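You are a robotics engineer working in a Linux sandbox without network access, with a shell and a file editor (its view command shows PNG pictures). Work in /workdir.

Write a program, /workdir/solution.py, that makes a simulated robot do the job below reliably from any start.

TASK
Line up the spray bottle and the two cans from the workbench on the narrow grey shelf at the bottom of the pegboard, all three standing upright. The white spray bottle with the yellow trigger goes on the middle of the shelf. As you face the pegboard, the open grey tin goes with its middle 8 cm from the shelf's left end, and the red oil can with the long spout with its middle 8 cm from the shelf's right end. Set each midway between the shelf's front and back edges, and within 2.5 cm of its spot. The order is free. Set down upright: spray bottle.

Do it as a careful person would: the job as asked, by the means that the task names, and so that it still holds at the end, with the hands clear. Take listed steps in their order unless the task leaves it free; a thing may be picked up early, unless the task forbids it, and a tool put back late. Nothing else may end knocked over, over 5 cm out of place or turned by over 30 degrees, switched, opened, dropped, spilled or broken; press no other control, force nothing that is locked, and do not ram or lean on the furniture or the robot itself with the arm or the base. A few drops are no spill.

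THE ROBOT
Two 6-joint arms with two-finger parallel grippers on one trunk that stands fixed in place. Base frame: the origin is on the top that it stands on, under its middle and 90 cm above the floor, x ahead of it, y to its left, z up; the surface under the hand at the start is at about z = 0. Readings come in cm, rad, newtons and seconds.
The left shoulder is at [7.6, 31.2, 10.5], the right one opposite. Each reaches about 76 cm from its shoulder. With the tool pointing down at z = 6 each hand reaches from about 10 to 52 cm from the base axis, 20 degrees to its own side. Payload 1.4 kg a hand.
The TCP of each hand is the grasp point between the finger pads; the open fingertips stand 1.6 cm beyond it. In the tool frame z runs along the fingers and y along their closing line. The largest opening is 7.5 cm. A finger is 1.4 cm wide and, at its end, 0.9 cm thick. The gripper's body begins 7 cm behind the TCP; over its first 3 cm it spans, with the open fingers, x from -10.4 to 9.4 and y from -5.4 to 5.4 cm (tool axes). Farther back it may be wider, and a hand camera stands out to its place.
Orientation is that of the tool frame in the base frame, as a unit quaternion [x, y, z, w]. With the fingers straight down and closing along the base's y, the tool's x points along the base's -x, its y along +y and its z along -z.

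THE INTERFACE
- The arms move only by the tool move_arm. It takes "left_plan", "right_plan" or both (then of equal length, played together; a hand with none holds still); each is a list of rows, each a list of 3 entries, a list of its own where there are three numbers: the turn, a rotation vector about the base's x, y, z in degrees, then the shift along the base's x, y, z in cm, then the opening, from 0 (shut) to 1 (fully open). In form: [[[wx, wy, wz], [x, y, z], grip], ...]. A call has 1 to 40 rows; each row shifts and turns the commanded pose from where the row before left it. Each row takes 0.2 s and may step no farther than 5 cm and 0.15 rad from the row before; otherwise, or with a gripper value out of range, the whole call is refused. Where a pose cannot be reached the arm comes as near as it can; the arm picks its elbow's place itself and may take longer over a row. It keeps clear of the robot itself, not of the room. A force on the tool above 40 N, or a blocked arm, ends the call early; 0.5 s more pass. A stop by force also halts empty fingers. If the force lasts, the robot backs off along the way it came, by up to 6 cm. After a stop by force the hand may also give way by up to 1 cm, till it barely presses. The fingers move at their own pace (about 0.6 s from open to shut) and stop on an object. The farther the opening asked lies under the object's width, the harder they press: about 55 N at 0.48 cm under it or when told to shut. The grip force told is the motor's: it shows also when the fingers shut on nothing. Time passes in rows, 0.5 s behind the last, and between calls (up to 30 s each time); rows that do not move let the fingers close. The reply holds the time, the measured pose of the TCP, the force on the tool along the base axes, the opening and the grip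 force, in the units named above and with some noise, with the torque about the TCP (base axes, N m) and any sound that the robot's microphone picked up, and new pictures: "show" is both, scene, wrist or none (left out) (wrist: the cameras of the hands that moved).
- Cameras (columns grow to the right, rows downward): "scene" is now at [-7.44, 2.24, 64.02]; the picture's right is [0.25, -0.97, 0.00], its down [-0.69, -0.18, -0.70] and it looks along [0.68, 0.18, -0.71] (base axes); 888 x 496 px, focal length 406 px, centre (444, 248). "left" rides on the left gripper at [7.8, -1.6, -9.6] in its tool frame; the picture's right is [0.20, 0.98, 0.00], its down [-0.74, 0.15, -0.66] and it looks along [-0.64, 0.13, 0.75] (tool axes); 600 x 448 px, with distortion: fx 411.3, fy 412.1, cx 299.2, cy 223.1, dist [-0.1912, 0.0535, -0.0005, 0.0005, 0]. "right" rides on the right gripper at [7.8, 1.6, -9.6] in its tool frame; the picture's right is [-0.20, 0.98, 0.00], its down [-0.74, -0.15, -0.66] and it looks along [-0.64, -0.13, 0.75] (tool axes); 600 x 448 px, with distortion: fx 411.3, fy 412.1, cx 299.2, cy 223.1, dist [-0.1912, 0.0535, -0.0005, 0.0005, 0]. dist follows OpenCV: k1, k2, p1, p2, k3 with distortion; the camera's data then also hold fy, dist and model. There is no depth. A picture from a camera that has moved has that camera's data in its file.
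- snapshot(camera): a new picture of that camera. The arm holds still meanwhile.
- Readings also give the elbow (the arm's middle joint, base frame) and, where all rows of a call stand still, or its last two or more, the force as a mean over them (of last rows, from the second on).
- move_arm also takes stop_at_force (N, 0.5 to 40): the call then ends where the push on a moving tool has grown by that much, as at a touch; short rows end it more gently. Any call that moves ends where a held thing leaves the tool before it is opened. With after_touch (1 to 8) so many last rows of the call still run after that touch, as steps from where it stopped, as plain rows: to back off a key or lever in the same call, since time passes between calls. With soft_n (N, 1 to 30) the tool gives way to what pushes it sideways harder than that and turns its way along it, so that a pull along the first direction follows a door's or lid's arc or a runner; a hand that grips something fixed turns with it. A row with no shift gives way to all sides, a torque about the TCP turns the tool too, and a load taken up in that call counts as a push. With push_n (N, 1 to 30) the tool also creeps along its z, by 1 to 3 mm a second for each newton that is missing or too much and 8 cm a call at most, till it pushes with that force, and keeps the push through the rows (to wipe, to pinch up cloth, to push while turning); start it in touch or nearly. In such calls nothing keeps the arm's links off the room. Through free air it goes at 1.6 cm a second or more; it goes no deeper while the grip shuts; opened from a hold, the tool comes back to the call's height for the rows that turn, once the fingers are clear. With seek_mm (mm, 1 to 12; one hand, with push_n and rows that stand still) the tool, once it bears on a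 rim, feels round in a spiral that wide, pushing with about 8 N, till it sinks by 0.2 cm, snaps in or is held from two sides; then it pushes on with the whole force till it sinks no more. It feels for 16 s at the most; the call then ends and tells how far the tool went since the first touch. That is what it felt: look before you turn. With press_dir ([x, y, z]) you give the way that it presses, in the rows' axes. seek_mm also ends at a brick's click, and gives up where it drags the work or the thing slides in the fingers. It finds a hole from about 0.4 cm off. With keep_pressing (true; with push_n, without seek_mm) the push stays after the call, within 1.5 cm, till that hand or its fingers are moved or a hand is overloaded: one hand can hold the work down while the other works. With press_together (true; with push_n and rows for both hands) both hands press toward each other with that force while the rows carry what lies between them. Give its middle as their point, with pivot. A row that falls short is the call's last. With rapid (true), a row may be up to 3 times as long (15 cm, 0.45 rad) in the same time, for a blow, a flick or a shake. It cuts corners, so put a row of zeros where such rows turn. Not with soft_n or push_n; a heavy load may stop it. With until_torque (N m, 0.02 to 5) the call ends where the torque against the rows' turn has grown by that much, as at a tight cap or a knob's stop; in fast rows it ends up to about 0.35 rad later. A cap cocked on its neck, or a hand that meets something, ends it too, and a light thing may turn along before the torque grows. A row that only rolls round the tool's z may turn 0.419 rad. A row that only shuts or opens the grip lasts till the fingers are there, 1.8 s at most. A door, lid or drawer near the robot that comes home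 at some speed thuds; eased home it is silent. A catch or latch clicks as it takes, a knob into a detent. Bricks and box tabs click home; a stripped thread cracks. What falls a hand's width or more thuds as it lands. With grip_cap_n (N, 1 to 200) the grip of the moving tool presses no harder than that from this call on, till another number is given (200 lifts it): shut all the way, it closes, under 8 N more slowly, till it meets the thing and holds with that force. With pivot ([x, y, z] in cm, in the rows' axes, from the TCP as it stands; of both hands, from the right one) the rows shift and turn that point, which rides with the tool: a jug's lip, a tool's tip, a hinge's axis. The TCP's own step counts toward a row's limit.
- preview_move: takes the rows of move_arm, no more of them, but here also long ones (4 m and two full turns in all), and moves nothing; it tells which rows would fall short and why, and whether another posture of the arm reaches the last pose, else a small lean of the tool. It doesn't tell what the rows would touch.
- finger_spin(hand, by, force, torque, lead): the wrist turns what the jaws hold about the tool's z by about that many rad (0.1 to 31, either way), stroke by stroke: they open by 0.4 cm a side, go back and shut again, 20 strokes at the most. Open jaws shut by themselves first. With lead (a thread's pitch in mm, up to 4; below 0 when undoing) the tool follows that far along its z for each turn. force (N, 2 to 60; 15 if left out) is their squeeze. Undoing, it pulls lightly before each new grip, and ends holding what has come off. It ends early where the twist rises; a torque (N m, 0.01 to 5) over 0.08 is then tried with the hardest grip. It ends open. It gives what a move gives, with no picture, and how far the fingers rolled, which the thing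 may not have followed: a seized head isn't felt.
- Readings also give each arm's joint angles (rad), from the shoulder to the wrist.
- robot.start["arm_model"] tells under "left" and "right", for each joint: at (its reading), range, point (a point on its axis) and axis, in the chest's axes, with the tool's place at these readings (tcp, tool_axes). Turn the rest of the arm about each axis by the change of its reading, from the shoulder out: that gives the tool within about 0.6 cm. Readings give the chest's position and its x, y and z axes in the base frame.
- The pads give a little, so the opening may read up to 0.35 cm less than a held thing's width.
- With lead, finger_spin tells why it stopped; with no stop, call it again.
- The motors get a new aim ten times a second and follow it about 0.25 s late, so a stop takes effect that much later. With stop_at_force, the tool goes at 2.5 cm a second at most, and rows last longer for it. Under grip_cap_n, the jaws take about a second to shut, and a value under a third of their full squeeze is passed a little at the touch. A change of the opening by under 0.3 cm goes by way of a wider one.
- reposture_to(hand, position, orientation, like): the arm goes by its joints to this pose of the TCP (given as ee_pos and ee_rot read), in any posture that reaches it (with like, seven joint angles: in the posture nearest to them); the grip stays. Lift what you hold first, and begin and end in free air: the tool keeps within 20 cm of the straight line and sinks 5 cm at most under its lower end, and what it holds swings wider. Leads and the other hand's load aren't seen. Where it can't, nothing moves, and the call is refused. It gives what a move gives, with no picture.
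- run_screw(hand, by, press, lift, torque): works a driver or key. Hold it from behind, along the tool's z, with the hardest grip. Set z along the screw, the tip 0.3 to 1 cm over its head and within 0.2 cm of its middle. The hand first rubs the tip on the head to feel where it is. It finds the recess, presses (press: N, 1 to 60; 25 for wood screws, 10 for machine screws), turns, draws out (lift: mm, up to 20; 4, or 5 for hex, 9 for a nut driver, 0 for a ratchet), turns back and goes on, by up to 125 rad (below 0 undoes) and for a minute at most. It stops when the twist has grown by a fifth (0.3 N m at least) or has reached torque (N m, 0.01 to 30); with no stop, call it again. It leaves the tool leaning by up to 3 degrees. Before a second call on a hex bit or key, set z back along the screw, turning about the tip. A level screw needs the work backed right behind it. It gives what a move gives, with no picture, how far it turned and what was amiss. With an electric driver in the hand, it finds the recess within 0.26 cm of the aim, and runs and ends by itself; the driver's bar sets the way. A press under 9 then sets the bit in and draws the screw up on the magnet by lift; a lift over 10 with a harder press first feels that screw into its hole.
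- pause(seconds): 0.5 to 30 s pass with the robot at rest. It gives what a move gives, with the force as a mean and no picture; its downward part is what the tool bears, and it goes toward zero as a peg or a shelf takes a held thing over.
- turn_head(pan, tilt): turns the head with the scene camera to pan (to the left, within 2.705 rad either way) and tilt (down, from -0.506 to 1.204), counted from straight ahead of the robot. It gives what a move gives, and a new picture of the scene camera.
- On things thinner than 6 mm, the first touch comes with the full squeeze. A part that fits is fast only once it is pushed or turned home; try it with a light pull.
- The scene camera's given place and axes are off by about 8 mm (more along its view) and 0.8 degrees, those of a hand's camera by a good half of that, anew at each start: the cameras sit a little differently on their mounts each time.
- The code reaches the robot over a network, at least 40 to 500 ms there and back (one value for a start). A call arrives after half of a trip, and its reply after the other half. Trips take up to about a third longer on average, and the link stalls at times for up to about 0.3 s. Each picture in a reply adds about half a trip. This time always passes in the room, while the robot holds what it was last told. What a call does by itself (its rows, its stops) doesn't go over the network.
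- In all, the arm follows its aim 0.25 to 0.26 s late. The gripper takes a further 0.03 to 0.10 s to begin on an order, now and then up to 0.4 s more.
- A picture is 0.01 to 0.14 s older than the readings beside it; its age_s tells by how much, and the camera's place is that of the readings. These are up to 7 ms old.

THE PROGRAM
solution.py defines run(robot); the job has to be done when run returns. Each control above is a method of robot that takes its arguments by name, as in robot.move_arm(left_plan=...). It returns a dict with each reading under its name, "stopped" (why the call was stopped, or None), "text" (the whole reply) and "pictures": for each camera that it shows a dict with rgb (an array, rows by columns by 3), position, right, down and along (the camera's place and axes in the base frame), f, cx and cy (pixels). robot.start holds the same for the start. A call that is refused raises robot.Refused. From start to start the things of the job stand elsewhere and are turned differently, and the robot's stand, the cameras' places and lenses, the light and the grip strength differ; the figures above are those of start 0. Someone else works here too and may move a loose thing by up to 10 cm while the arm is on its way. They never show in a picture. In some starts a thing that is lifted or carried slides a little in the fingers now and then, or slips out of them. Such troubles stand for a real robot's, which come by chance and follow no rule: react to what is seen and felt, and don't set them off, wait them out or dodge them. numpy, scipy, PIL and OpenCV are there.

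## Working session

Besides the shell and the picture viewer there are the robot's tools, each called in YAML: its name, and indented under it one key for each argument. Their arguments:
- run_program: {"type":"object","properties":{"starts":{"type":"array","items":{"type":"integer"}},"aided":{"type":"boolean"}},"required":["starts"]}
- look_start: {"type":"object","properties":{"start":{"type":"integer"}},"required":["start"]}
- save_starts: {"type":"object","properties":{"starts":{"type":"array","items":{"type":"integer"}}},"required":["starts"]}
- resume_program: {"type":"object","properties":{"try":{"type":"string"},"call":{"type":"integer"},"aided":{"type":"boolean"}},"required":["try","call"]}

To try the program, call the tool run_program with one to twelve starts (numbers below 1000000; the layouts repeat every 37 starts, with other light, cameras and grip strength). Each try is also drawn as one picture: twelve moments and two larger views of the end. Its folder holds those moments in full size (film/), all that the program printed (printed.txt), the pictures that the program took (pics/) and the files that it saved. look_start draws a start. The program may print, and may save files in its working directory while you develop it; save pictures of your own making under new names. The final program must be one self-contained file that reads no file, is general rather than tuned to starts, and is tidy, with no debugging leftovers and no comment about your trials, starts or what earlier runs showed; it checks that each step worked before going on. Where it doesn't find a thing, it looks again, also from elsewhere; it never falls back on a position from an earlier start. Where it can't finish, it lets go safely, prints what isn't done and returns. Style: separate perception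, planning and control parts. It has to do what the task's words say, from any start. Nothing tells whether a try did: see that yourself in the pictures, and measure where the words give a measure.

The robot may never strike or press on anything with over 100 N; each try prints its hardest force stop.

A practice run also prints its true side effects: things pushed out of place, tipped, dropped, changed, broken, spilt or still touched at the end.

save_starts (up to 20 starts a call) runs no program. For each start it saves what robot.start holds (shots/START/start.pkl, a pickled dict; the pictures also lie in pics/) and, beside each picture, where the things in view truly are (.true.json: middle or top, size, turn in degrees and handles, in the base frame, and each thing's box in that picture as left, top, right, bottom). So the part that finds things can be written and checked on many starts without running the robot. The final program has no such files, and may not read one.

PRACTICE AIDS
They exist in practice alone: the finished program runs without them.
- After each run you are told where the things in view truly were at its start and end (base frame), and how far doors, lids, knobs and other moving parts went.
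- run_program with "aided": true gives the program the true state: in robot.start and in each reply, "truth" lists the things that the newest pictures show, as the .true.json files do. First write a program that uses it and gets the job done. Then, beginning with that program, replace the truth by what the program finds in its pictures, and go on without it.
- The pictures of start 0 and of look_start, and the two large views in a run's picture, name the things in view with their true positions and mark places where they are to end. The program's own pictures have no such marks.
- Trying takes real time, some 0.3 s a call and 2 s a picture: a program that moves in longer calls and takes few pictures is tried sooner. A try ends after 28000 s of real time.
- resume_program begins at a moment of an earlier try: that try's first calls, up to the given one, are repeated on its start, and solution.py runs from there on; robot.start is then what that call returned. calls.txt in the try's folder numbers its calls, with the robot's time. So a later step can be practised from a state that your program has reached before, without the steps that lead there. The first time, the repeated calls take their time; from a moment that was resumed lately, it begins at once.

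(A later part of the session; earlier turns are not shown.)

```bash
cd /workdir && cat parts/24_world.py
```

```text
# ---- What is known of the scene ------------------------------------------------

# How far off the arm's foot and joints may be at first, and how much that changes on a long move.
ARM_DOUBT = np.r_[1.0, 1.0, 0.4, deg([1.5, 1.0, 1.0, 1.5, 2.0, 3.0])]
ARM_DRIFT = np.r_[0.1, 0.1, 0.1, deg([0.3, 0.4, 0.4, 0.7, 0.9, 1.3])]
MOUNT_DOUBT = np.r_[0.3, 0.3, 0.55, deg([0.45, 0.45, 0.5])]
HOLE_NOISE = np.r_[0.05, 0.05, 0.05, deg([0.1, 0.1, 0.1])]
FINGER_RAIL = [-9.0, 1.0, -5.8, 5.8, -8.0, -6.4]
SURE_FIT, GOOD_FIT, POOR_FIT = 0.72, 0.62, 0.45
PARTLY_SEEN, WELL_SEEN = 0.35, 0.55
SLIDES = ([0.5, 0.25, 0.5, 0.02, 0.05, 0.02], [1.5, 0.3, 1.5, 0.04, 0.2, 0.04])
BOARD_SEARCH = shift([55.0, 30.0, 0.0])     # the middle of where the board is looked for


def error_slopes(pose_of, error):
    """How a pose changes with each of the arm's errors."""
    return np.array([difference(pose_of(error + 1e-4 * step), pose_of(error))
                     for step in np.eye(len(error))]).T / 1e-4


class World:
    """The poses of the board and the things, and the errors of the arm and its camera."""

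    def __init__(self, start):
        self.arm, self.idle_arm = Arm(start, "left"), Arm(start, "right")
        self.idle_spheres = np.vstack([np.c_[piece] for piece in self.idle_arm.pieces(start)])
        self.board, self.poses = None, {}
        self.vain_grasps = []       # tool poses at which the hand did not get hold of a thing
        self.head_error = np.eye(4)
        self.mount = None
        self.arm_covariance, self.last_joints = np.diag(ARM_DOUBT ** 2), None
        self.whites = {}

    def tool(self, reading):
        return self.arm.true_pose(self.arm.read_pose(reading))

    def tool_doubt(self, reading):
        """How far off the tool's pose may be, as a shift and a turn in the base frame."""
        joints = self.arm.read_joints(reading)
        slopes = error_slopes(lambda error: self.arm.true_frames(joints, error)[-1], self.arm.error)
        return np.sqrt(np.diag(slopes @ self.arm_covariance @ slopes.T))

    def recount_holes(self):
        """Let the next picture of the hand camera decide anew which hole is which."""
        self.arm_covariance[:3, :3] += np.diag(ARM_DOUBT[:3] ** 2)

    def gauge(self, name, view, leeway=0.0):
        white = board_white(view, inverse(self.board) @ view.pose)
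        if white is None:
            white = self.whites.get(name, np.full(3, 1.2 * np.median(view.rgb)))
        self.whites[name] = white
        return Gauge(view, white, leeway)

    def head_gauge(self, reading):
        """The head camera's picture, lined up with the board; None while the board is not found."""
        picture = reading["pictures"]["scene"]
        told = camera_pose(picture)
        view = View(picture, told @ self.head_error)
        for centres, radii in self.arm.pieces(reading) + self.idle_arm.pieces(reading):
            view.hide(centres, radii + 0.5)
        if self.board is None:
            found = register(view, inverse(BOARD_SEARCH) @ view.pose, (10, 1.5))
            if found is None:
                return None
            board = told @ inverse(found[0])
            ground = apply(board, found[0][:3, 3] * [1, 1, 0] + [35, 10, 0])[0]
            self.board = turn(2, heading(board))
            self.board[:2, 3] = (ground - apply(self.board, found[0][:3, 3] + [35, 10, 0])[0])[:2]
        else:
            found = register(view, inverse(self.board) @ view.pose, (0.6, 0.6))
        if found is not None and found[2] >= 60:
            view.pose = self.board @ found[0]
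            self.head_error = inverse(told) @ view.pose
        return self.gauge("scene", view)

    def calibrate_mount(self, reading):
        """Find how the hand camera sits on the gripper from the outline of the fingers."""
        picture = reading["pictures"][self.arm.side]
        told = inverse(self.arm.read_pose(reading)) @ camera_pose(picture)
        view = View(picture, told)
        view.hide(box_corners(FINGER_RAIL), 0.6)
        gauge = Gauge(view, np.percentile(view.rgb, 70, axis=(0, 1)))
        fit = fit_shape(finger_parts(reading[self.arm.side + "_grip_width"]), np.eye(4), [gauge],
                        MOUNT_DOUBT, told)
        self.mount = inverse(fit.pose) @ told if fit.quality > GOOD_FIT else told

    def hand_gauge(self, reading):
        """The hand camera's picture; the holes in it correct the arm's error."""
        view = View(reading["pictures"][self.arm.side], self.mount)
        view.hide(box_corners(FINGER_RAIL), 0.15)
        for part in finger_parts(reading[self.arm.side + "_grip_width"]):
            view.hide(part.rings.reshape(-1, 3), 0.12)
        joints = self.arm.solve(self.arm.read_pose(reading))[0]
        if self.last_joints is not None:
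            moved = np.linalg.norm(joints - self.last_joints)
            self.arm_covariance += np.diag(ARM_DRIFT ** 2) * min(1.0, 0.15 + moved)
        self.last_joints = joints

        def camera(error):
            return inverse(self.board) @ self.arm.true_frames(joints, error)[-1] @ self.mount

        expected = camera(self.arm.error)
        slopes = error_slopes(camera, self.arm.error)
        spread = slopes @ self.arm_covariance @ slopes.T
        found = register(view, expected, np.sqrt(np.diag(spread)[1:3]) + 0.2)
        if found is not None and found[2] >= 30:
            noise = np.linalg.inv(found[1]) + np.diag(HOLE_NOISE ** 2)
            gain = self.arm_covariance @ slopes.T @ np.linalg.inv(spread + noise)
            before = self.arm.error
            for _ in range(3):
                miss = difference(found[0], camera(self.arm.error))
                self.arm.error = before + gain @ (miss + slopes @ (self.arm.error - before))
            self.arm_covariance -= gain @ slopes @ self.arm_covariance
        view.pose = self.board @ camera(self.arm.error)
        return self.gauge(self.arm.side, view, leeway=0.5)

    def screens(self, thing, pose, eye):
        """Hulls of the other things and of the shelf's parts that may stand before a thing."""
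        middle = apply(pose, thing.middle)[0]
        away = np.linalg.norm((middle - eye)[:2])
        hulls = [apply(place, part.rings.reshape(-1, 3))
                 for other, place in self.poses.items() for part in other.parts
                 if other is not thing and np.linalg.norm((place[:3, 3] - eye)[:2]) < away]
        depth, _, height = apply(inverse(self.board), middle)[0]
        plate, lip = (apply(self.board, box_corners(box)) for box in SHELF)
        if (height > SHELF_TOP) != (eye[2] > SHELF_TOP):
            hulls += [plate, lip]
        elif depth > -SHELF_DEPTH:
            hulls.append(lip)
        return hulls

    def gauges_for(self, thing, pose, gauges):
        return [gauge.without(self.screens(thing, pose, gauge.view.pose[:3, 3])) for gauge in gauges]

    def settled(self, thing, pose):
        """The pose in which a thing rests, standing or lying, if it is near a given one."""
        if standing(pose):
            return stood_up(pose)
        points = apply(pose, thing.points)
        beyond = apply(inverse(self.board), points)[:, 1] > BENCH_LEFT_END
        return shift(-points[beyond == beyond.min(), 2].min() * UP) @ pose

    def fit_resting(self, thing, guess, gauges, doubt):
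        """Fit a thing that rests near a guess.  On the shelf it may lean on the lip."""
        guess = anchor = self.settled(thing, guess)
        spread = [doubt, doubt, 0, 0, 0, 0.3 * doubt * (thing is not TIN)]
        if not standing(guess):
            anchor = shift(apply(guess, thing.middle)[0]) @ turn(2, heading(guess @ turn(1, -np.pi / 2)))
            spread = [doubt, doubt, 0.3, 0.25 * doubt * (thing is not TIN), 0.06, 0.12 * doubt]
        elif on_shelf(guess):
            depth = (inverse(self.board) @ guess)[0, 3]
            guess = anchor = shift((-SHELF_DEPTH / 2 - depth) * self.board[:3, 0]) @ guess
            spread[2:5] = 0.15, 0.05, 0.05
        return fit_shape(thing.parts, guess, self.gauges_for(thing, guess, gauges), spread, anchor)

    def bench_places(self, spacing):
        x, y = np.mgrid[-56:-1:spacing, -50:BENCH_LEFT_END + 3:spacing].reshape(2, -1)
        places = apply(self.board, np.c_[x, y, 0 * x])
        return places[(np.linalg.norm(places - self.arm.foot, axis=1) > 2 * FOOT_RADIUS) & (places[:, 0] > 3)]

    def search_standing(self, thing, gauges, near=None):
        """The best fit of a thing that stands on the bench or on the shelf, anywhere or near a pose."""
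        along = np.arange(2 - SHELF_LENGTH / 2, SHELF_LENGTH / 2 - 1)
        shelf = apply(self.board, np.c_[0 * along - SHELF_DEPTH / 2, along, 0 * along + SHELF_TOP])
        stances = turn(2, deg(np.arange(0, 360, 45 if thing is BOTTLE else 360)))
        fits = [NO_FIT]
        for places, count in ((self.bench_places(1.0), 3), (shelf, 1)):
            if near is not None:
                places = places[np.linalg.norm(places - near[:3, 3], axis=1) < 12]
            fits += [self.fit_resting(thing, guess, gauges, 0.7) for gauge in gauges if len(places)
                     for guess in likely_places(thing.parts, stances, places, gauge, count)]
        best = max(fits, key=worth)
        if thing is TIN or best.quality < POOR_FIT:
            return best
        turned = best_turn(thing.parts[2:], best.pose, self.gauges_for(thing, best.pose, gauges))
        return self.fit_resting(thing, turned, gauges, 0.3)

    def search_lying(self, thing, gauges):
        """The best fit of a thing that has fallen over on the bench."""
        stances = (turn(2, deg(np.arange(0, 360, 10)))[:, None] @ thing.lying).reshape(-1, 4, 4)
        fits = [self.fit_resting(thing, guess, gauges, 0.9) for gauge in gauges
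                for guess in likely_places(thing.parts, stances, self.bench_places(1.5), gauge, 6, blur=5)]
        return self.fit_resting(thing, max(fits, key=worth).pose, gauges, 0.5)

    def fits(self, thing, gauges, thorough):
        """Fits of a thing by ever wider searches: near where it was, anywhere, and fallen over."""
        if thing in self.poses:
            yield self.search_standing(thing, gauges, self.poses[thing])
        if thorough:
            yield self.search_standing(thing, gauges)
            yield self.search_lying(thing, gauges)

    def search(self, thing, gauges, thorough):
        best = NO_FIT
        for fit in self.fits(thing, gauges, thorough):
            best = max(best, fit, key=worth)
            if best.quality > SURE_FIT and best.seen > WELL_SEEN:
                break
        return best

    def update(self, gauges, things, thorough=False):
        """Confirm, correct or look for each of the things.  Gives those that were not seen."""
        unseen = []
        for thing in things:
            fit = self.fit_resting(thing, self.poses[thing], gauges, 0.4) if thing in self.poses else NO_FIT
            if fit.seen < PARTLY_SEEN or fit.quality < GOOD_FIT:
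                gone = fit.seen > PARTLY_SEEN and fit.quality < POOR_FIT
                fit = self.search(thing, gauges, thorough)
                if fit.seen < WELL_SEEN or fit.quality < GOOD_FIT:
                    unseen.append(thing)
                    if gone:
                        del self.poses[thing]
                    continue
            self.poses[thing] = fit.pose
        return unseen

    def let_fall(self, thing):
        """Until it is seen again, a thing that left the fingers is taken to rest right below."""
        pose = self.poses[thing]
        over_shelf = (inverse(self.board) @ pose)[0, 3] > -SHELF_DEPTH
        self.poses[thing] = self.settled(thing, pose if over_shelf else shift(-pose[2, 3] * UP) @ pose)

    def sight(self, thing, guess, gauge, reading):
        """Fit a resting thing as the hand camera sees it, which takes up the tool's error too."""
        doubt = [0.4, 0.4, 0.1, 0.003, 0.003, 0.02] if standing(guess) else [0.6, 0.6, 0.3, 0.04, 0.04, 0.04]
        spread = np.hypot(self.tool_doubt(reading), doubt)
        anchor = shift(self.tool(reading)[:3, 3])
        return fit_shape(thing.parts, guess, self.gauges_for(thing, guess, [gauge]), spread, anchor)

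    def sight_held(self, thing, grip, gauges, reading):
        """Fit a thing in the fingers; the grip counts as unchanged unless the hand's picture shows more."""
        tool = self.tool(reading)
        guess = tool @ inverse(grip)
        gauges = self.gauges_for(thing, guess, gauges)
        near, far = (fit_shape(thing.parts, guess, gauges, spread, tool) for spread in SLIDES)
        better = far.quality > 1.15 * near.quality and far.quality * far.seen > near.quality * near.seen
        fit = far if better and far.quality > GOOD_FIT and far.seen > 0.2 else near
        view, shape = gauges[0].view, outline(thing.parts, guess, gauges[0].view)
        before, after = view.project(apply(np.stack([guess, fit.pose]), shape.points))
        moved = np.abs(((after - before) * shape.normals).sum(-1))[gauges[0].shows(before)]
        return fit if moved.sum() >= 2.0 * len(moved) else fit._replace(pose=guess)
```

```bash
cd /workdir && cat parts/10_base.py
```

```text
"""Line up the tin, the spray bottle and the oil can on the pegboard's shelf.

The file has four parts: models (shapes and kinematics), perception, planning
and control.  Lengths are in cm and angles in rad.  Poses are 4 x 4 matrices in
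the base frame.  The pegboard's grid of holes is the common reference of the
head camera and the hand camera.
"""
import copy
import itertools
from collections import namedtuple
from contextlib import suppress

import cv2
import numpy as np
from scipy.ndimage import distance_transform_edt
from scipy.optimize import least_squares
from scipy.sparse import csr_matrix
from scipy.sparse.csgraph import dijkstra
from scipy.spatial import cKDTree
from scipy.spatial.transform import Rotation

deg = np.radians
UP = np.array([0.0, 0.0, 1.0])


# =============================================================================
# Models
# =============================================================================

def shift(offset):
    offset = np.asarray(offset, float)
    pose = np.tile(np.eye(4), offset.shape[:-1] + (1, 1))
    pose[..., :3, 3] = offset
    return pose


def turn(axis, angle):
    """Rotation about the x (0), y (1) or z (2) axis."""
    angle = np.asarray(angle, float)
    pose = np.tile(np.eye(4), angle.shape + (1, 1))
    a, b = (axis + 1) % 3, (axis + 2) % 3
    pose[..., a, a] = pose[..., b, b] = np.cos(angle)
    pose[..., b, a] = np.sin(angle)
    pose[..., a, b] = -pose[..., b, a]
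    return pose


def rigid(rotation, position):
    pose = shift(position)
    pose[:3, :3] = rotation.as_matrix()
    return pose


def inverse(pose):
    back = shift(np.zeros(pose.shape[:-2] + (3,)))
    back[..., :3, :3] = np.swapaxes(pose[..., :3, :3], -1, -2)
    return back @ shift(-pose[..., :3, 3])


def apply(pose, points):
    return points @ np.swapaxes(pose[..., :3, :3], -1, -2) + pose[..., None, :3, 3]


def nudge(pose, step):
    """The pose shifted by step[:3] and turned about its origin by step[3:]."""
    moved = pose.copy()
    moved[:3, :3] = Rotation.from_rotvec(step[3:]).as_matrix() @ pose[:3, :3]
    moved[:3, 3] += step[:3]
    return moved


def difference(pose, reference):
    """The step that nudges the reference onto the pose."""
    spin = Rotation.from_matrix(pose[:3, :3] @ reference[:3, :3].T)
    return np.r_[pose[:3, 3] - reference[:3, 3], spin.as_rotvec()]


def distance(pose, other):
    return np.linalg.norm(pose[..., :3, 3] - other[..., :3, 3], axis=-1)


def heading(pose):
    return np.arctan2(pose[..., 1, 0], pose[..., 0, 0])


def lean(pose):
    return np.arccos(np.clip(pose[..., 2, 2], -1, 1))


def wrap(angle):
    return (angle + np.pi) % (2 * np.pi) - np.pi


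def unit(vectors):
    return vectors / np.maximum(np.linalg.norm(vectors, axis=-1, keepdims=True), 1e-9)


def tool_pose(coords):
    """Pose from x, y, z, heading, bank and pitch below the horizon."""
    coords = np.asarray(coords, float)
    return (shift(coords[..., :3]) @ turn(2, coords[..., 3]) @ turn(0, coords[..., 4])
            @ turn(1, coords[..., 5] + np.pi / 2))


def tool_coords(pose):
    level = (pose @ turn(1, -np.pi / 2))[..., :3, :3]
    return np.concatenate([pose[..., :3, 3], np.stack([
        np.arctan2(-level[..., 0, 1], level[..., 1, 1]),
        np.arcsin(np.clip(level[..., 2, 1], -1, 1)),
        np.arctan2(-level[..., 2, 0], level[..., 2, 2])], -1)], -1)


# ---- The arm -----------------------------------------------------------------

FULL_OPENING = 7.5
WRIST_STIFFNESS = 1280.0    # N cm per rad

# Spheres (x, y, z, radius) that cover the links, each in its link's frame.
UPPER_ARM = np.array([[0, 0, z, 4.0] for z in (5, 10, 15, 20)]
                     + [[0, y, 26.4, 4.6] for y in (-2, 2)])
FOREARM = np.array([[-6.5, y, 4, 4.0] for y in (-2, 2)]
                   + [[-6, 0, z, 4.0] for z in (8.5, 12.5, 16.5, 20.5, 24.5)])
WRIST = np.array([[0, 0, 3.5, 4.0], [-4.5, 0, 7.2, 3.6], [-7.3, 0, 7.2, 3.6]])
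PALM = np.array([[-4.4, 0, z, 3.3] for z in (-10.5, -13.5, -16.6)]
                + [[x, y, -7.9, 1.7] for x in (-7.7, -5.3, -2.9, -0.6)
                   for y in (-3.5, -1.2, 1.2, 3.5)])
HAND_CAMERA = np.array([[8.0, 1.7, -10.6, 1.8]]
                       + [[x, 0.2 * x, 0.2 * x - 12.3, 0.9] for x in (0.8, 2.5, 4.2, 5.9)])
# A finger's spheres (x, z, radius) lie against the plane of its pad.
FINGER = np.array([
    [0.4, 1.15, 0.5], [0.3, 0.3, 0.6], [-0.7, 0.2, 0.6], [0.2, -0.8, 0.7], [-1.0, -0.9, 0.7],
    [-2.2, -0.8, 0.7], [0.0, -2.2, 0.9], [-1.7, -2.3, 0.9], [-3.5, -2.0, 0.9], [-0.2, -3.7, 1.15],
    [-2.6, -3.8, 1.15], [-5.2, -3.4, 1.15], [-0.3, -5.3, 1.3], [-2.6, -5.3, 1.3],
    [-4.9, -5.3, 1.3], [-7.1, -4.9, 1.3], [-9.1, -5.4, 1.3]])
# Cross-sections of a finger: z, its back and front x, and its thickness.
FINGER_SECTIONS = [(1.55, -0.5, 0.58, 0.27), (0.1, -1.76, 0.75, 0.4), (-1.3, -2.73, 0.83, 0.57),
                   (-5.0, -4.72, 0.96, 1.94), (-6.5, -6.2, 1.17, 1.94)]
FOOT_RADIUS = 5.5
# The robot keeps these points at the hand camera farther from the arm's foot than their size asks for.
GUARDED, GUARD_HEIGHT, GUARD_RADIUS = np.linspace([6.5, -1.4, 0], [11.2, -1.8, -10.3], 5), 6.1, 8.7
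HEAD_POST, POST_RADIUS = np.array([[0, 0, 0], [-6.5, 0, 65.0]]), 3.5


def finger_spheres(opening):
    x, z, radius = FINGER.T
    return np.vstack([np.c_[x, side * (opening / 2 + radius), z, radius] for side in (-1, 1)])


class Arm:
    """Kinematics of one arm.  Its joint angles are zero with the arm straight up."""

    JOINTS = [0, 1, 3, 4, 5, 6]
    STRAIGHT = np.array([0, 0, 0, 0, np.pi / 2, 0])

    def __init__(self, start, side):
        self.side = side
        model = start["arm_model"][side]
        at, axes, points, ranges = (np.array(model[key], float)[self.JOINTS]
                                    for key in ("at", "axis", "point", "range"))
        mirror = np.sign(axes[0, 2])
        self.signs = np.array([mirror, 1, 1, 1, mirror, mirror])
        self.limits = np.sort(self.signs * (ranges.T - self.STRAIGHT), axis=0)
        pose, places = shift(start["chest position"]), []
        for angle, axis, point in zip(self.STRAIGHT - at, unit(axes), points):
            places.append(apply(pose, point)[0])
            pose = pose @ rigid(Rotation.from_rotvec(angle * axis), point) @ shift(-point)
        foot, shoulder, elbow, wrist, cross, roll = places
        self.foot = foot * [1, 1, 0]
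        cross = np.r_[roll[:2], cross[2]]
        chain = [self.foot, shoulder, elbow, wrist, cross, apply(pose, np.array(model["tcp"]))[0]]
        self.links = np.diff(chain, axis=0) * [1, 0, 1]
        self.palm = np.vstack([PALM, HAND_CAMERA * [1, mirror, 1, 1]])
        # The true arm differs from the read one by a shift of its foot and by joint offsets.
        self.error = np.zeros(9)

    def read_joints(self, reading):
        angles = np.array(reading[self.side + "_joint angles"])[self.JOINTS]
        return self.signs * (angles - self.STRAIGHT)

    def read_pose(self, reading):
        return rigid(Rotation.from_quat(reading[self.side + "_ee_rot"]),
                     reading[self.side + "_ee_pos"])

    def frames(self, joints):
        """Frames of upper arm, forearm, wrist and tool."""
        q = np.moveaxis(joints, -1, 0)
        upper = shift(self.foot) @ turn(2, q[0]) @ shift(self.links[0]) @ turn(1, q[1])
        fore = upper @ shift(self.links[1]) @ turn(1, q[2])
        wrist = fore @ shift(self.links[2]) @ turn(1, q[3])
        tool = wrist @ shift(self.links[3]) @ turn(0, q[4]) @ turn(2, q[5]) @ shift(self.links[4])
        return upper, fore, wrist, tool

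    def solve(self, pose):
        """Joint angles for tool poses, and whether the arm is long enough."""
        cross = (pose @ shift(-self.links[4]))[..., :3, 3] - self.foot
        swing = np.arctan2(cross[..., 1], cross[..., 0])
        local = turn(2, -swing) @ pose
        dip = np.arctan2(local[..., 0, 2], local[..., 2, 2]) % (2 * np.pi)
        out = (np.hypot(cross[..., 0], cross[..., 1]) - self.links[0, 0]
               - self.links[3, 2] * np.sin(dip))
        high = cross[..., 2] - self.links[0, 2] - self.links[3, 2] * np.cos(dip)
        upper, fore = np.linalg.norm(self.links[1:3], axis=1)
        cosine = (out ** 2 + high ** 2 - upper ** 2 - fore ** 2) / (2 * upper * fore)
        bend = np.arccos(np.clip(cosine, -1, 1))
        shoulder = (np.arctan2(out, high)
                    - np.arctan2(fore * np.sin(bend), upper + fore * np.cos(bend)))
        elbow = bend - np.arctan2(self.links[2, 0], self.links[2, 2])
        joints = np.stack([swing, shoulder, elbow, dip - shoulder - elbow,
                           -np.arcsin(np.clip(local[..., 1, 2], -1, 1)),
                           np.arctan2(local[..., 1, 0], local[..., 1, 1])], -1)
        return joints, np.abs(cosine) < np.cos(0.25)

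    def true_frames(self, joints, error=None):
        error = self.error if error is None else error
        return [shift(error[:3]) @ frame for frame in self.frames(joints + error[3:])]

    def true_pose(self, read_pose, error=None):
        return self.true_frames(self.solve(read_pose)[0], error)[-1]

    def joints_for(self, pose):
        """Joint readings that put the tool truly at the poses, and their slack to the limits."""
        joints, reached = self.solve(shift(-self.error[:3]) @ pose)
        joints = joints - self.error[3:]
        slack = np.minimum(joints - self.limits[0], self.limits[1] - joints).min(-1)
        return joints, np.where(reached, slack, -1.0)

    def sag(self, joints, weight):
        """How far the soft joints of the wrist give under a weight in the hand."""
        _, _, wrist, tool = self.frames(joints)
        lever, give = tool[..., :3, 3] - wrist[..., :3, 3], np.zeros(joints.shape)
        give[..., 3] = np.cross(lever, wrist[..., :3, 1])[..., 2]
        give[..., 4] = np.cross(lever - self.links[3, 2] * wrist[..., :3, 2], wrist[..., :3, 0])[..., 2]
        return give * weight / WRIST_STIFFNESS

    def hand_spheres(self, opening):
        return np.vstack([self.palm, finger_spheres(opening)])

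    def spheres(self, joints, opening):
        """Centres and radii of the spheres that cover the arm; the hand's come last."""
        parts = UPPER_ARM, FOREARM, WRIST, self.hand_spheres(opening)
        centres = [apply(frame, part[:, :3]) for frame, part in zip(self.true_frames(joints), parts)]
        return np.concatenate(centres, -2), np.concatenate([part[:, 3] for part in parts])

    def pieces(self, reading):
        """The spheres that cover the arm at a reading, in groups with a convex outline."""
        centres, radii = self.spheres(self.read_joints(reading), reading[self.side + "_grip_width"])
        ends = np.cumsum([len(UPPER_ARM), len(FOREARM), len(WRIST), 3, len(PALM) - 3,
                          len(HAND_CAMERA), len(FINGER)])
        foot = self.foot + np.outer([2, self.links[0, 2]], UP), np.full(2, FOOT_RADIUS - 1)
        return list(zip(np.split(centres, ends), np.split(radii, ends))) + [foot]


# ---- The pegboard and what is fixed around it ----------------------------------
# Board frame: on the bench under the middle of the board's face, x into the board.

HOLE_PITCH = 2.54
HOLE_COLUMNS, HOLE_ROWS = 32, 24
FIRST_HOLE = np.array([-15.5 * HOLE_PITCH, 16.28])
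SHELF_LENGTH, SHELF_DEPTH, SHELF_TOP, LIP_TOP = 48.0, 9.8, 25.8, 27.2
BENCH_LEFT_END = 13.0

# Boxes as (x from, x to, y from, y to, z from, z to).
SHELF = np.array([[-SHELF_DEPTH, 0, -SHELF_LENGTH / 2, SHELF_LENGTH / 2, 25.0, SHELF_TOP],
                  [-SHELF_DEPTH, 0.2 - SHELF_DEPTH, -SHELF_LENGTH / 2, SHELF_LENGTH / 2, 25.0, LIP_TOP]])
SUPPORTS = np.vstack([SHELF, [[0, 100, -40, 40, 15, 77],                # board
                              [1, 100, -200, 200, 0, 200]]])            # wall
FITTINGS = np.array([[-8.5, 0, 11.1, 11.7, 44.5, 47.1],                 # lower hooks
                     [-8.5, 0, -11.7, -11.1, 44.5, 47.1],
                     [-8.5, 0, 29.5, 34.0, 44.0, 47.1],
                     [-8.5, 0, -34.0, -29.5, 44.0, 47.1],
                     [-10.5, 0, -34.0, 34.0, 64.0, 68.0],               # upper hooks
                     [-2.6, -1.2, -18.1, -14.9, 48.4, 66.0],            # spanner
                     [-6.0, 0, 26.0, 38.0, 55.0, 68.0],                 # roll of tape
                     [-22.0, 1, -200, -44.0, 50.0, 60.0],               # wall shelf
                     [-19.5, -1.5, -78.5, -55.5, 0, 2.2]])              # bench scale


def on_shelf(pose):
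    return pose[..., 2, 3] > SHELF_TOP / 2


def standing(pose):
    return lean(pose) < deg(45)


def surface_under(poses):
    """The places on the shelf or the bench under poses."""
    places = poses[..., :3, 3].copy()
    places[..., 2] = SHELF_TOP * on_shelf(poses)
    return shift(places)


def stood_up(pose):
    """The pose made upright on the shelf or the bench."""
    return surface_under(pose) @ turn(2, heading(pose))


def box_distance(points, boxes, limit):
    """Distance of each point from the nearest box, up to a limit; negative inside."""
    points = np.ascontiguousarray(np.moveaxis(points, -1, 0), np.float32)
    flat = points.reshape(3, -1)
    near = ((boxes[:, 0::2] < flat.max(1) + limit) & (boxes[:, 1::2] > flat.min(1) - limit)).all(1)
    nearest = np.full(points.shape[1:], limit, np.float32)
    for box in boxes[near].astype(np.float32):
        x, y, z = (np.maximum(box[2 * k] - points[k], points[k] - box[2 * k + 1]) for k in range(3))
        outside = np.sqrt(np.maximum(x, 0) ** 2 + np.maximum(y, 0) ** 2 + np.maximum(z, 0) ** 2)
        nearest = np.minimum(nearest, outside + np.minimum(np.maximum(np.maximum(x, y), z), 0))
    return nearest


# ---- The things ----------------------------------------------------------------
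# A thing's frame lies in the middle of its foot.  It is made of convex parts, and
# a part is a stack of closed rings of points.

Part = namedtuple("Part", "colour rings")


def loft(colour, profile, count=32):
    """Part from rows of z, the half axes of an oval, and how much it bulges toward a rectangle."""
    angles = np.linspace(0, 2 * np.pi, count, endpoint=False)
    return Part(colour, np.array([
        np.c_[np.c_[a * np.cos(angles), b * np.sin(angles)] * (1 + bulge * np.sin(2 * angles[:, None]) ** 2),
              np.full(count, z)] for z, a, b, bulge in profile]))


def lathe(colour, profile, count=32):
    """Part from rows of z and radius."""
    return loft(colour, [(z, radius, radius, 0) for z, radius in profile], count)


def slab(colour, outline, width):
    """Part from an outline in x and z, and a width in y."""
    x, z = np.array(outline, float).T
    return Part(colour, np.array([np.c_[x, np.full(len(x), y), z] for y in (-width / 2, width / 2)]))


def tube(colour, path):
    """Parts along rows of x, z and radius."""
    path = np.array(path, float)
    along = unit(np.gradient(path[:, :2], axis=0))
    angles = np.linspace(0, 2 * np.pi, 8, endpoint=False)
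    rings = np.array([np.c_[x + r * dz * np.cos(angles), r * np.sin(angles), z - r * dx * np.cos(angles)]
                      for (x, z, r), (dx, dz) in zip(path, along)])
    return [Part(colour, rings[k:k + 2]) for k in range(len(path) - 1)]


def finger_parts(opening):
    fingers = np.array([[[(x, side * (opening / 2 + y), z)
                          for x, y in ((back, 0), (front, 0), (front, thickness), (back, thickness))]
                         for z, back, front, thickness in FINGER_SECTIONS] for side in (-1, 1)])
    return [Part("dark", rings[k:k + 2]) for rings in fingers for k in range(len(rings) - 1)]


def box_corners(box):
    return np.array(list(itertools.product(box[0:2], box[2:4], box[4:6])), float)


def thin_out(points, spacing):
    return points[np.unique(np.round(points / spacing), axis=0, return_index=True)[1]]


def skin(rings, open_top):
    """Points that cover a part's surface closely."""
    def subdivide(rows):
        counts = np.ceil(np.linalg.norm(np.diff(rows, axis=0), axis=-1).max(-1) / 0.2).astype(int)
        return np.concatenate([np.linspace(a, b, n + 1) for a, b, n in zip(rows, rows[1:], counts)])

    middles = np.broadcast_to(rings.mean(1, keepdims=True), rings.shape)
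    sheet = subdivide(np.concatenate([middles[:1], rings] + ([] if open_top else [middles[-1:]])))
    sheet = np.swapaxes(sheet, 0, 1)
    return subdivide(np.concatenate([sheet, sheet[:1]])).reshape(-1, 3)


class Thing:
    """A thing of the job: its spot along the shelf, weight, centre of mass, shape and ways to lie."""

    CELL, REACH = 0.4, 9.0

    def __init__(self, name, spot, weight, balance, rolls, parts, open_top=False):
        self.name, self.spot, self.weight, self.parts = name, spot, weight, parts
        self.points = thin_out(np.vstack([skin(part.rings, open_top) for part in parts
                                          if len(part.rings) > 1]), 0.25)
        self.outline = thin_out(self.points, 1.8)
        self.height = self.points[:, 2].max()
        self.middle = self.height / 2 * UP
        self.corner = self.points.min(0) - self.REACH
        free = np.ones(self.cells(self.points.max(0) + self.REACH) + 1, bool)
        free[tuple(self.cells(self.points).T)] = False
        self.field = distance_transform_edt(free, self.CELL).astype(np.float32)
        self.lying = np.array([self.on_side(deg(roll), balance) for roll in rolls])

    def lowered(self, poses):
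        """The poses, moved up or down till the thing just touches z = 0."""
        return shift(-apply(poses, self.points)[..., 2].min(-1)[..., None] * UP) @ poses

    def on_side(self, roll, balance):
        """How the thing comes to lie with its middle over the origin, at a roll about its axis."""
        poses = self.lowered(turn(1, deg(np.arange(80, 125))) @ turn(2, roll))
        pose = poses[np.argmin(apply(poses, [balance * UP])[:, 0, 2])]
        return shift(-apply(pose, self.middle)[0] * [1, 1, 0]) @ pose

    def cells(self, points):
        return np.rint((points - self.corner) / self.CELL).astype(int)

    def gap(self, points):
        """Distance of points, given in the thing's frame, from its surface."""
        cells = np.moveaxis(self.cells(points), -1, 0)
        return self.field.flat[np.ravel_multi_index(cells, self.field.shape, mode="clip")]


END_SPOT = SHELF_LENGTH / 2 - 8.0
TIN = Thing("grey tin", END_SPOT, 1.0, 2.5, [0], [
    lathe("grey", [(0, 4.28), (6.05, 4.25)], 48),
    lathe("hollow", [(6.05, 4.25)], 48)], open_top=True)
BOTTLE = Thing("spray bottle", 0.0, 5.3, 8.3, [0, 90, 180, 270], [
    loft("white", [(0, 3.8, 2.25, 0.08), (0.5, 4.0, 2.62, 0.08), (7.6, 4.0, 2.62, 0.08),
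                   (8.8, 3.8, 2.35, 0.08), (11.0, 2.4, 1.9, 0.04), (13.4, 1.47, 1.47, 0)]),
    lathe("white", [(13.4, 1.35), (15.95, 1.35)]),
    lathe("yellow", [(15.95, 1.6), (18.0, 1.6)]),
    lathe("yellow", [(18.0, 1.05), (19.2, 1.05)]),
    slab("white", [(-4.35, 20.35), (-0.9, 19.2), (3.65, 19.2), (3.0, 21.4), (2.3, 21.85),
                   (-4.35, 22.3)], 2.3),
    slab("white", [(1.45, 19.2), (3.25, 18.1), (4.0, 18.3), (3.65, 19.2)], 2.3),
    slab("yellow", [(-5.65, 20.55), (-4.4, 20.55), (-4.4, 22.0), (-5.65, 22.0)], 1.47),
    slab("yellow", [(-4.05, 19.9), (-4.55, 17.6), (-3.95, 17.6), (-3.45, 19.8)], 1.25),
    slab("yellow", [(-4.55, 17.6), (-4.3, 15.5), (-3.85, 15.5), (-3.95, 17.6)], 1.25)])
OIL_CAN = Thing("oil can", -END_SPOT, 0.9, 2.8, range(0, 360, 60), [
    lathe("red", [(0, 3.83), (0.3, 3.88), (1.2, 3.8), (2.2, 3.62), (3.2, 3.3), (4.0, 3.0), (4.7, 2.5),
                  (5.3, 1.98), (6.05, 0.92)]),
    lathe("steel", [(6.05, 1.18), (6.8, 1.18)], 16),
    *tube("steel", [(0, 6.8, 0.27), (0, 11.0, 0.27), (0.15, 13.5, 0.23), (0.85, 15.7, 0.2),
                    (2.1, 17.5, 0.18), (3.9, 18.7, 0.13)])])
THINGS = (TIN, BOTTLE, OIL_CAN)
```

```bash
cd /workdir && cat parts/22_fit.py parts/40_hand.py; cat dev/lg.py; cat dev/ex.sh
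```

```text
# ---- Outlines ------------------------------------------------------------------

COLOURS = ("red", "yellow", "white", "grey", "hollow", "steel", "dark")
Outline = namedtuple("Outline", "points normals depths colours weights length")
Fit = namedtuple("Fit", "pose quality seen")
NO_FIT = Fit(np.eye(4), 0.0, 0.0)


def ramp(values, zero, one):
    return np.clip((values - zero) / (one - zero), 0, 1)


def board_white(view, camera):
    """The colour of the board beside the holes that show, for a camera posed in the board frame."""
    columns, rows = np.mgrid[1:HOLE_COLUMNS - 2, 5:HOLE_ROWS - 2]
    dots, seen = probe_holes(view, camera, columns, rows)
    pixels = view.project(on_board(hole_place(columns + 0.5, rows + 0.5)), camera)
    values = sample(view.rgb, pixels)[seen & (dots > 0.7) & view.shows(pixels)]
    values = values[values.max(1) < 254]
    if len(values) < 30:
        return None
    bright = values.mean(1)
    return np.median(values[bright >= np.percentile(bright, 40)], axis=0)


def colour_likeness(rgb, white, leeway):
    """How much each pixel looks like each of the COLOURS, from 0 to 1, with some leeway for the light."""
    red, green, blue = np.moveaxis(np.log((rgb + 8) / (white + 8)), -1, 0)
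    light, warm, yellow = (red + green + blue) / 3, red - green, green - blue
    tint = np.abs(warm + yellow - 0.03) - 0.15 * leeway
    neutral, dim = ramp(tint, 0.24, 0.12), ramp(light - leeway, -0.05, -0.35)
    likeness = {"red": ramp(warm - yellow + 0.2 * leeway, 0.1, 0.4),
                "yellow": ramp(yellow - warm + 0.3 * leeway, 0.2, 0.5),
                "white": neutral * ramp(light + leeway, -0.9, -0.4),
                "grey": neutral * dim * ramp(light, -1.9, -1.4),
                "hollow": neutral * dim,
                "steel": ramp(tint, 0.4, 0.2),
                "dark": ramp(light, -0.5, -0.9)}
    return np.stack([likeness[colour] for colour in COLOURS], -1)


def outline(parts, pose, view, count=120):
    """Points of a shape, in its own frame, that lie on the borders of its colours in a view."""
    eye = apply(inverse(pose), view.pose[:3, 3])[0]
    parts = [part for part in parts if len(part.rings) > 1 or part.rings[0, 0, 2] < eye[2]]
    parts.sort(key=lambda part: -np.linalg.norm(part.rings.mean((0, 1)) - eye))
    corners = [part.rings.reshape(-1, 3) for part in parts]
    ahead = unit(sum(unit(points - eye).mean(0) for points in corners))
    right = unit(np.cross(ahead, [0.01, 0.02, 1]))
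    axes = np.c_[right, np.cross(ahead, right), ahead]

    def flatten(points):
        local = (points - eye) @ axes
        return (local[:, :2] / np.maximum(local[:, 2:], 0.2 * np.linalg.norm(local, axis=1, keepdims=True))
                ).astype(np.float32)

    # Paint the parts from back to front, as seen by a camera that faces the shape.
    rims = [points[cv2.convexHull(flatten(points), returnPoints=False)[:, 0]] for points in corners]
    hulls = [flatten(rim) for rim in rims]
    low, zoom = np.vstack(hulls).min(0), 480 / np.ptp(np.vstack(hulls), axis=0).max()
    canvas = np.full((500, 500), -1, np.int8)
    for part, hull in zip(parts, hulls):
        cv2.fillConvexPoly(canvas, np.rint(((hull - low) * zoom + 10) * 8).astype(np.int32),
                           COLOURS.index(part.colour), shift=3)
    spacing = sum(cv2.arcLength(hull, True) for hull in hulls) / (6 * count)
    rows = []
    for part, rim, hull in zip(parts, rims, hulls):
        sides, colour = np.roll(hull, -1, axis=0) - hull, COLOURS.index(part.colour)
        way = np.r_[0, np.cumsum(np.linalg.norm(sides, axis=1))]
        stops = np.arange(min(spacing, way[-1]) / 2, way[-1], spacing)
        side = np.searchsorted(way, stops) - 1
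        along = (np.roll(rim, -1, axis=0) - rim)[side]
        points = rim[side] + ((stops - way[side]) / np.diff(way)[side])[:, None] * along
        spots, outward = (flatten(points) - low) * zoom + 10, unit(sides[side][:, ::-1] * [1, -1])
        inside, outside = (canvas[tuple(np.rint(spots + step * outward).astype(int).clip(0, 499).T[::-1])]
                           for step in (-1.0, 3.0))
        depth = view.focal[0] * min(cv2.minAreaRect(hull)[1]) / 2
        rows.append(np.c_[points, along, np.tile([depth, colour], (len(points), 1))]
                    [(inside == colour) & (outside != colour)])
    rows = np.vstack(rows)

    # Keep an even sample of those in and around the picture.
    pixels = view.project(apply(pose, rows[:, :3]))
    near = np.flatnonzero((np.abs(pixels - view.centre) < view.centre + 40).all(1))
    kept = near[::max(1, len(near) // count)] if len(near) else np.arange(1)
    weights = np.where(rows[:, 7] < 2, 2.0, 1.0)
    share = weights[near].sum() / weights.sum()
    rows, pixels, weights = rows[kept], pixels[kept], weights[kept]
    along = view.project(apply(pose, rows[:, :3] + 0.01 * rows[:, 3:6])) - pixels
    return Outline(rows[:, :3], unit(along[:, ::-1] * [1, -1]), rows[:, 6], rows[:, 7].astype(int),
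                   share * weights / weights.sum(), len(near) * spacing * view.focal[0])


class Gauge:
    """Measures how well outlines lie on the edges of one view."""

    def __init__(self, view, white, leeway=0.0):
        self.view, self.white, self.leeway = view, white.astype(np.float32), leeway
        self.free, self.levels = view.free, {}

    def without(self, hulls):
        """A gauge that is blind behind the hulls of some sets of points."""
        gauge = copy.copy(self)
        gauge.free = self.free.copy()
        for points in hulls:
            self.view.hide(points, 0.25, gauge.free)
        return gauge

    def level(self, blur):
        if blur not in self.levels:
            rgb = cv2.GaussianBlur(self.view.rgb, (0, 0), 0.5 * blur)
            self.levels[blur] = rgb, colour_likeness(rgb, self.white, self.leeway)
        return self.levels[blur]

    def edges(self, shape, pixels, blur, gap):
        """Contrast across the outline at the pixels, and how well the colour inside it suits."""
        rgb, likeness = self.level(blur)
        step = np.minimum(gap, np.maximum(shape.depths, 0.6))[:, None] * shape.normals
        inside, outside = sample(rgb, pixels - step), sample(rgb, pixels + gap * shape.normals)
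        change = inside - outside
        grey = change.mean(-1, keepdims=True)
        contrast = np.linalg.norm(grey + 2.5 * (change - grey), axis=-1) / self.white.mean()
        deeper = pixels - np.minimum(blur + 1.0, shape.depths)[:, None] * shape.normals
        spots = np.rint(deeper).astype(int).clip(0, np.array(rgb.shape[1::-1]) - 1)
        return contrast, likeness[spots[..., 1], spots[..., 0], shape.colours]

    def shows(self, pixels):
        return sample(self.free, pixels) > 0.99

    def support(self, shape, poses, blur):
        """For each pose: the outline's weighted agreement with the picture, and the weight in sight."""
        pixels = self.view.project(apply(poses, shape.points))
        contrast, suits = self.edges(shape, pixels, blur, blur)
        seen = self.shows(pixels) * shape.weights
        return (seen * suits * contrast ** 2 / (contrast ** 2 + 0.012)).sum(-1), seen.sum(-1)

    def matches(self, shape, pose, reach):
        """The best edge within reach of each outline point: its pixel and how far to trust it."""
        offsets = np.arange(-reach, reach + 0.01, 0.5)
        pixels = self.view.project(apply(pose, shape.points))
        contrast, suits = self.edges(shape, pixels + offsets[:, None, None] * shape.normals, 1.2, 0.8)
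        strength = contrast * (suits + 0.05)
        peak = np.argmax(strength * np.exp(-0.5 * (offsets[:, None] / reach) ** 2), axis=0)
        near = np.abs(offsets[:, None] - offsets[peak]) <= 1.0
        mass = near * contrast ** 3 + 1e-9
        found = pixels + ((offsets[:, None] * mass).sum(0) / mass.sum(0))[:, None] * shape.normals
        best = strength[peak, np.arange(len(peak))]
        return found, self.shows(pixels) * self.shows(found) * best ** 2 / (best ** 2 + 0.005)


def merit(support, seen):
    return support - 0.4 * seen


def worth(fit):
    return merit(fit.quality * fit.seen, fit.seen)


def vary(anchor, steps):
    """Rigid motions by steps that are given in the anchor's frame."""
    motion = shift(steps[..., :3])
    motion[..., :3, :3] = Rotation.from_rotvec(steps[..., 3:]).as_matrix()
    return anchor @ motion @ inverse(anchor)


def judge(parts, pose, gauges):
    """How well a shape at a pose agrees with the views, and how much of it they show."""
    support, seen = np.sum([gauge.support(outline(parts, pose, gauge.view), pose, 1.6)
                            for gauge in gauges], axis=0)
    return Fit(pose, support / max(seen, 1e-6), seen)


def fit_shape(parts, guess, gauges, spread, anchor=None):
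    """Fit a shape whose pose is known to within a spread, given in the anchor's frame."""
    anchor, spread = guess if anchor is None else anchor, np.asarray(spread, float)
    rng = np.random.default_rng(0)
    free = np.flatnonzero(spread)
    basis = np.diag(spread)[free]

    def posed(values):
        return vary(anchor, values @ basis) @ guess

    # First close in by trying poses, on pictures that are blurred less and less.
    mean, scatter = np.zeros(len(free)), 1.4 * np.eye(len(free))
    for count in (1200, 500, 400, 300, 300):
        trials = mean + rng.normal(size=(count, len(free))) @ scatter
        poses, scores = posed(trials), -0.004 * (trials ** 2).sum(1)
        for gauge in gauges:
            shape = outline(parts, posed(mean), gauge.view, 70)
            sway = gauge.view.project(apply(poses[:40], shape.points)).std(0).mean()
            blur = next(blur for blur in (8, 5, 3, 1.6) if blur < max(sway / 3, 2))
            scores += merit(*gauge.support(shape, poses, blur))
        best = trials[np.argsort(-scores)[:12]]
        mean = np.average(best, axis=0, weights=np.arange(12, 0, -1) ** 2)
        scatter = np.linalg.cholesky(np.cov(best.T).reshape(scatter.shape) + 0.06 * scatter.T @ scatter).T

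    # Then pull the outline onto the nearest edges.
    for reach in (4.0, 3.0, 2.5, 2.0):
        poses = posed(mean + 0.01 * np.vstack([np.zeros(len(free)), np.eye(len(free))]))
        slopes, misses, trusts = [], [], []
        for gauge in gauges:
            shape = outline(parts, poses[0], gauge.view, 240)
            found, trust = gauge.matches(shape, poses[0], reach)
            off = ((found - gauge.view.project(apply(poses, shape.points))) * shape.normals).sum(-1)
            slopes.append((off[0] - off[1:]).T / 0.01)
            misses.append(off[0])
            # Errors of the model are shared by many points, so a view's weight is limited.
            trusts.append(trust * min(0.25, 8.0 / (trust.sum() + 1e-6)))
        slopes, misses, trusts = np.vstack(slopes), np.concatenate(misses), np.concatenate(trusts)
        step = np.zeros(len(free))
        for _ in range(5):
            weights = trusts / (1 + ((misses - slopes @ step) / (0.4 * reach)) ** 2)
            step = np.linalg.solve(slopes.T * weights @ slopes + np.eye(len(free)),
                                   slopes.T * weights @ misses - mean)
        mean = mean + step
    return judge(parts, posed(mean), gauges)


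def best_turn(parts, pose, gauges):
    """The pose turned about its upright axis so that the most of the parts' outline lies on edges."""
    def evidence(pose):
        shapes = [outline(parts, pose, gauge.view, 60) for gauge in gauges]
        return sum(np.sqrt(shape.length) * merit(*gauge.support(shape, pose, 1.6))
                   for gauge, shape in zip(gauges, shapes))

    return max(pose @ turn(2, deg(np.arange(0, 360, 6))), key=evidence)


def likely_places(parts, stances, places, gauge, count, blur=3):
    """Of all stances at all places, a few distinct poses that suit a view best."""
    tiles = np.unique(np.floor(places[:, :2] / 15), axis=0, return_inverse=True)[1].ravel()
    poses, scores = [], []
    for tile in range(tiles.max() + 1):
        here = places[tiles == tile]
        for stance in stances:
            shape = outline(parts, shift(here.mean(0)) @ stance, gauge.view, 50)
            trials = shift(here) @ stance
            score = merit(*gauge.support(shape, trials, blur))
            poses.append(trials[np.argsort(-score)[:5]])
            scores.append(-np.sort(-score)[:5])
    poses = np.concatenate(poses)[np.argsort(-np.concatenate(scores))]
    chosen = []
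    while len(poses) and len(chosen) < count:
        chosen.append(poses[0])
        other_stance = np.abs(poses[:, 2, :3] - poses[0, 2, :3]).max(1) > 0.5
        poses = poses[other_stance | (distance(poses, poses[0]) > 3)]
    return chosen


# =============================================================================
# Control
# =============================================================================

class Mishap(Exception):
    """A step did not work."""


class Hand:
    """Moves the working arm through true poses and keeps its latest readings."""

    MOST_ROWS = 40
    FRICTION, MOST_LEAD, MOST_LAG = deg(1.5), deg(3.0), 4.5

    def __init__(self, robot, arm):
        self.robot, self.arm = robot, arm
        self.reading = dict(robot.start)
        self.command = arm.read_pose(self.reading)
        self.opening, self.weight = FULL_OPENING, 0.0
        # The joints come to rest short of their command, which therefore lies this much beyond.
        self.lead = np.zeros(6)

    def sensed(self, name):
        return self.reading[f"{self.arm.side}_{name}"]

    @property
    def pose(self):
        return self.arm.true_pose(self.arm.read_pose(self.reading))

    def bear(self, weight):
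        self.weight, self.lead = weight, np.zeros(6)

    def aims(self, poses):
        """The joint angles to ask for, so that the tool with its load truly comes to the poses."""
        joints = self.arm.joints_for(poses)[0]
        return joints - self.arm.sag(joints, self.weight) + self.lead

    def play(self, commands, **options):
        """Send commanded poses as rows."""
        for first in range(0, len(commands), self.MOST_ROWS):
            batch = [self.command, *commands[first:first + self.MOST_ROWS]]
            rows = [[np.degrees(step[3:]).tolist(), step[:3].tolist(), self.opening / FULL_OPENING]
                    for step in map(difference, batch[1:], batch)]
            try:
                self.reading.update(self.robot.move_arm(**{self.arm.side + "_plan": rows}, **options))
            except self.robot.Refused as refusal:
                raise Mishap(f"a move was refused ({refusal})") from refusal
            # After a call that ends early, the rows go on from where the arm has got to.
            early = self.reading["stopped"] or "out of reach" in self.reading["text"]
            self.command = self.arm.read_pose(self.reading) if early else batch[-1]
            lag = difference(batch[-1], self.arm.frames(self.aims(self.pose))[-1])
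            if self.reading["stopped"] or np.linalg.norm(lag * METRIC) > self.MOST_LAG:
                self.lead = np.zeros(6)
                raise Mishap(f"a move ended early ({self.reading['stopped'] or 'the arm fell short'})")

    def follow(self, route, pace, **options):
        """Go through tool poses, easing in and out, at up to pace cm a row."""
        route = np.array([self.pose, *route])
        steps = np.array(list(map(difference, route[1:], route)))
        way = np.r_[0, np.cumsum(np.linalg.norm(steps * METRIC, axis=1) + 1e-6)]
        lag = self.arm.solve(self.command)[0] - self.aims(self.pose)
        count = int((way[-1] + 30 * np.linalg.norm(lag)) / pace) + 3
        speed = np.minimum(np.minimum(np.arange(count) + 0.5, count - 0.5 - np.arange(count)), 2.5)
        shares = np.cumsum(speed) / speed.sum()
        stops = np.interp(shares * way[-1], way, np.arange(len(way)))
        begun = np.minimum(stops.astype(int), len(steps) - 1)
        poses = np.array([nudge(route[k], (stop - k) * steps[k]) for k, stop in zip(begun, stops)])
        self.play(self.arm.frames(self.aims(poses) + np.outer(1 - shares, lag))[-1], **options)

    def trim_command(self):
        """Correct the reckoned command: in free air it lies no farther off than friction explains."""
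        rest = self.aims(self.pose) - self.lead
        lag = np.clip(self.arm.solve(self.command)[0] - rest, -self.FRICTION, self.FRICTION)
        self.command = self.arm.frames(rest + lag)[-1]

    def settle(self, pose, tolerance):
        """Make up for what the joints' friction leaves."""
        for _ in range(3):
            if np.linalg.norm(difference(pose, self.pose) * METRIC * [1, 1, 1, 0.6, 0.6, 0.6]) < tolerance:
                return
            miss = self.arm.joints_for(pose)[0] - self.arm.joints_for(self.pose)[0]
            self.lead = np.clip(self.lead + 0.8 * miss, -self.MOST_LEAD, self.MOST_LEAD)
            step = difference(self.arm.frames(self.aims(pose))[-1], self.command)
            self.play([nudge(self.command, share * step) for share in (0.4, 0.8, 1.0)])

    def move(self, pose, pace, tolerance):
        self.follow([pose], pace)
        self.settle(pose, tolerance)

    def set_opening(self, opening):
        self.opening = opening
        self.play([self.command] * 2)

    def look(self, cameras):
        self.play([self.command], show=cameras)
        return self.reading
from w import *
from mont_ import mont
np.set_printoptions(suppress=True,precision=2,linewidth=200)
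D=np.array([1,1,1,57.3,57.3,57.3]); BY={t.name:t for t in THINGS}; TN={x:n for n,x in NAMES.items()}
def load(name):
    L=pickle.load(open(f'/workdir/runs/{name}/log.pkl','rb')); F={c:sorted(glob.glob(f'/workdir/runs/{name}/pics/*_{c}.png')) for c in ('left','right','scene')}
    for e in L:
        for c,p in e['reply']['pictures'].items(): p['file']=F[c].pop(0) if F[c] else None
    return L
def reading(name,e):
    r=dict(e['reply']); r['pictures']={c:dict(p,rgb=cv2.imread(p['file'])[...,::-1]) for c,p in r['pictures'].items()}
    return r
def world_at(L,e):
    w=World(L[0]['reply']); w.board=e['board']; w.mount=e['mount']; w.arm.error=e['error'].copy(); w.arm_covariance=e['cov'].copy(); w.poses={BY[n]:P for n,P in e['poses'].items()}
    return w
def show(v,gamma=0.7): return np.ascontiguousarray((255*(v.rgb/255)**gamma).astype(np.uint8)[...,::-1])
def dots(im,px,c=(0,255,0),r=1):
    for q in px:
        if np.abs(q).max()<5000: cv2.circle(im,tuple(q.round().astype(int).tolist()),r,c,-1)
def co(P):
    c=tool_coords(P); c[3:]=np.degrees(c[3:]); return c.round(1)
#!/bin/sh
# ex.sh RUN FROM TO : compact excerpt
awk -v a=$2 -v b=$3 '/^[0-9]+ t/{n=$1} n>=a&&n<=b' /workdir/runs/$1/log.txt | grep -v "hand_gauge\|fit_resting\|search" | sed 's/survey/sv/;s/travel/tr/;s/deliver/dl/;s/lead \[[^]]*\]//;s/  */ /g;s/ [0-9.]*s$//;s/sight_held/H/' | awk '/rows 1 (both|wrist|scene)/{printf "%s ",$1; next} /rows 3 \[/&&!/stopped/{next} {print}' | cut -c1-150
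```

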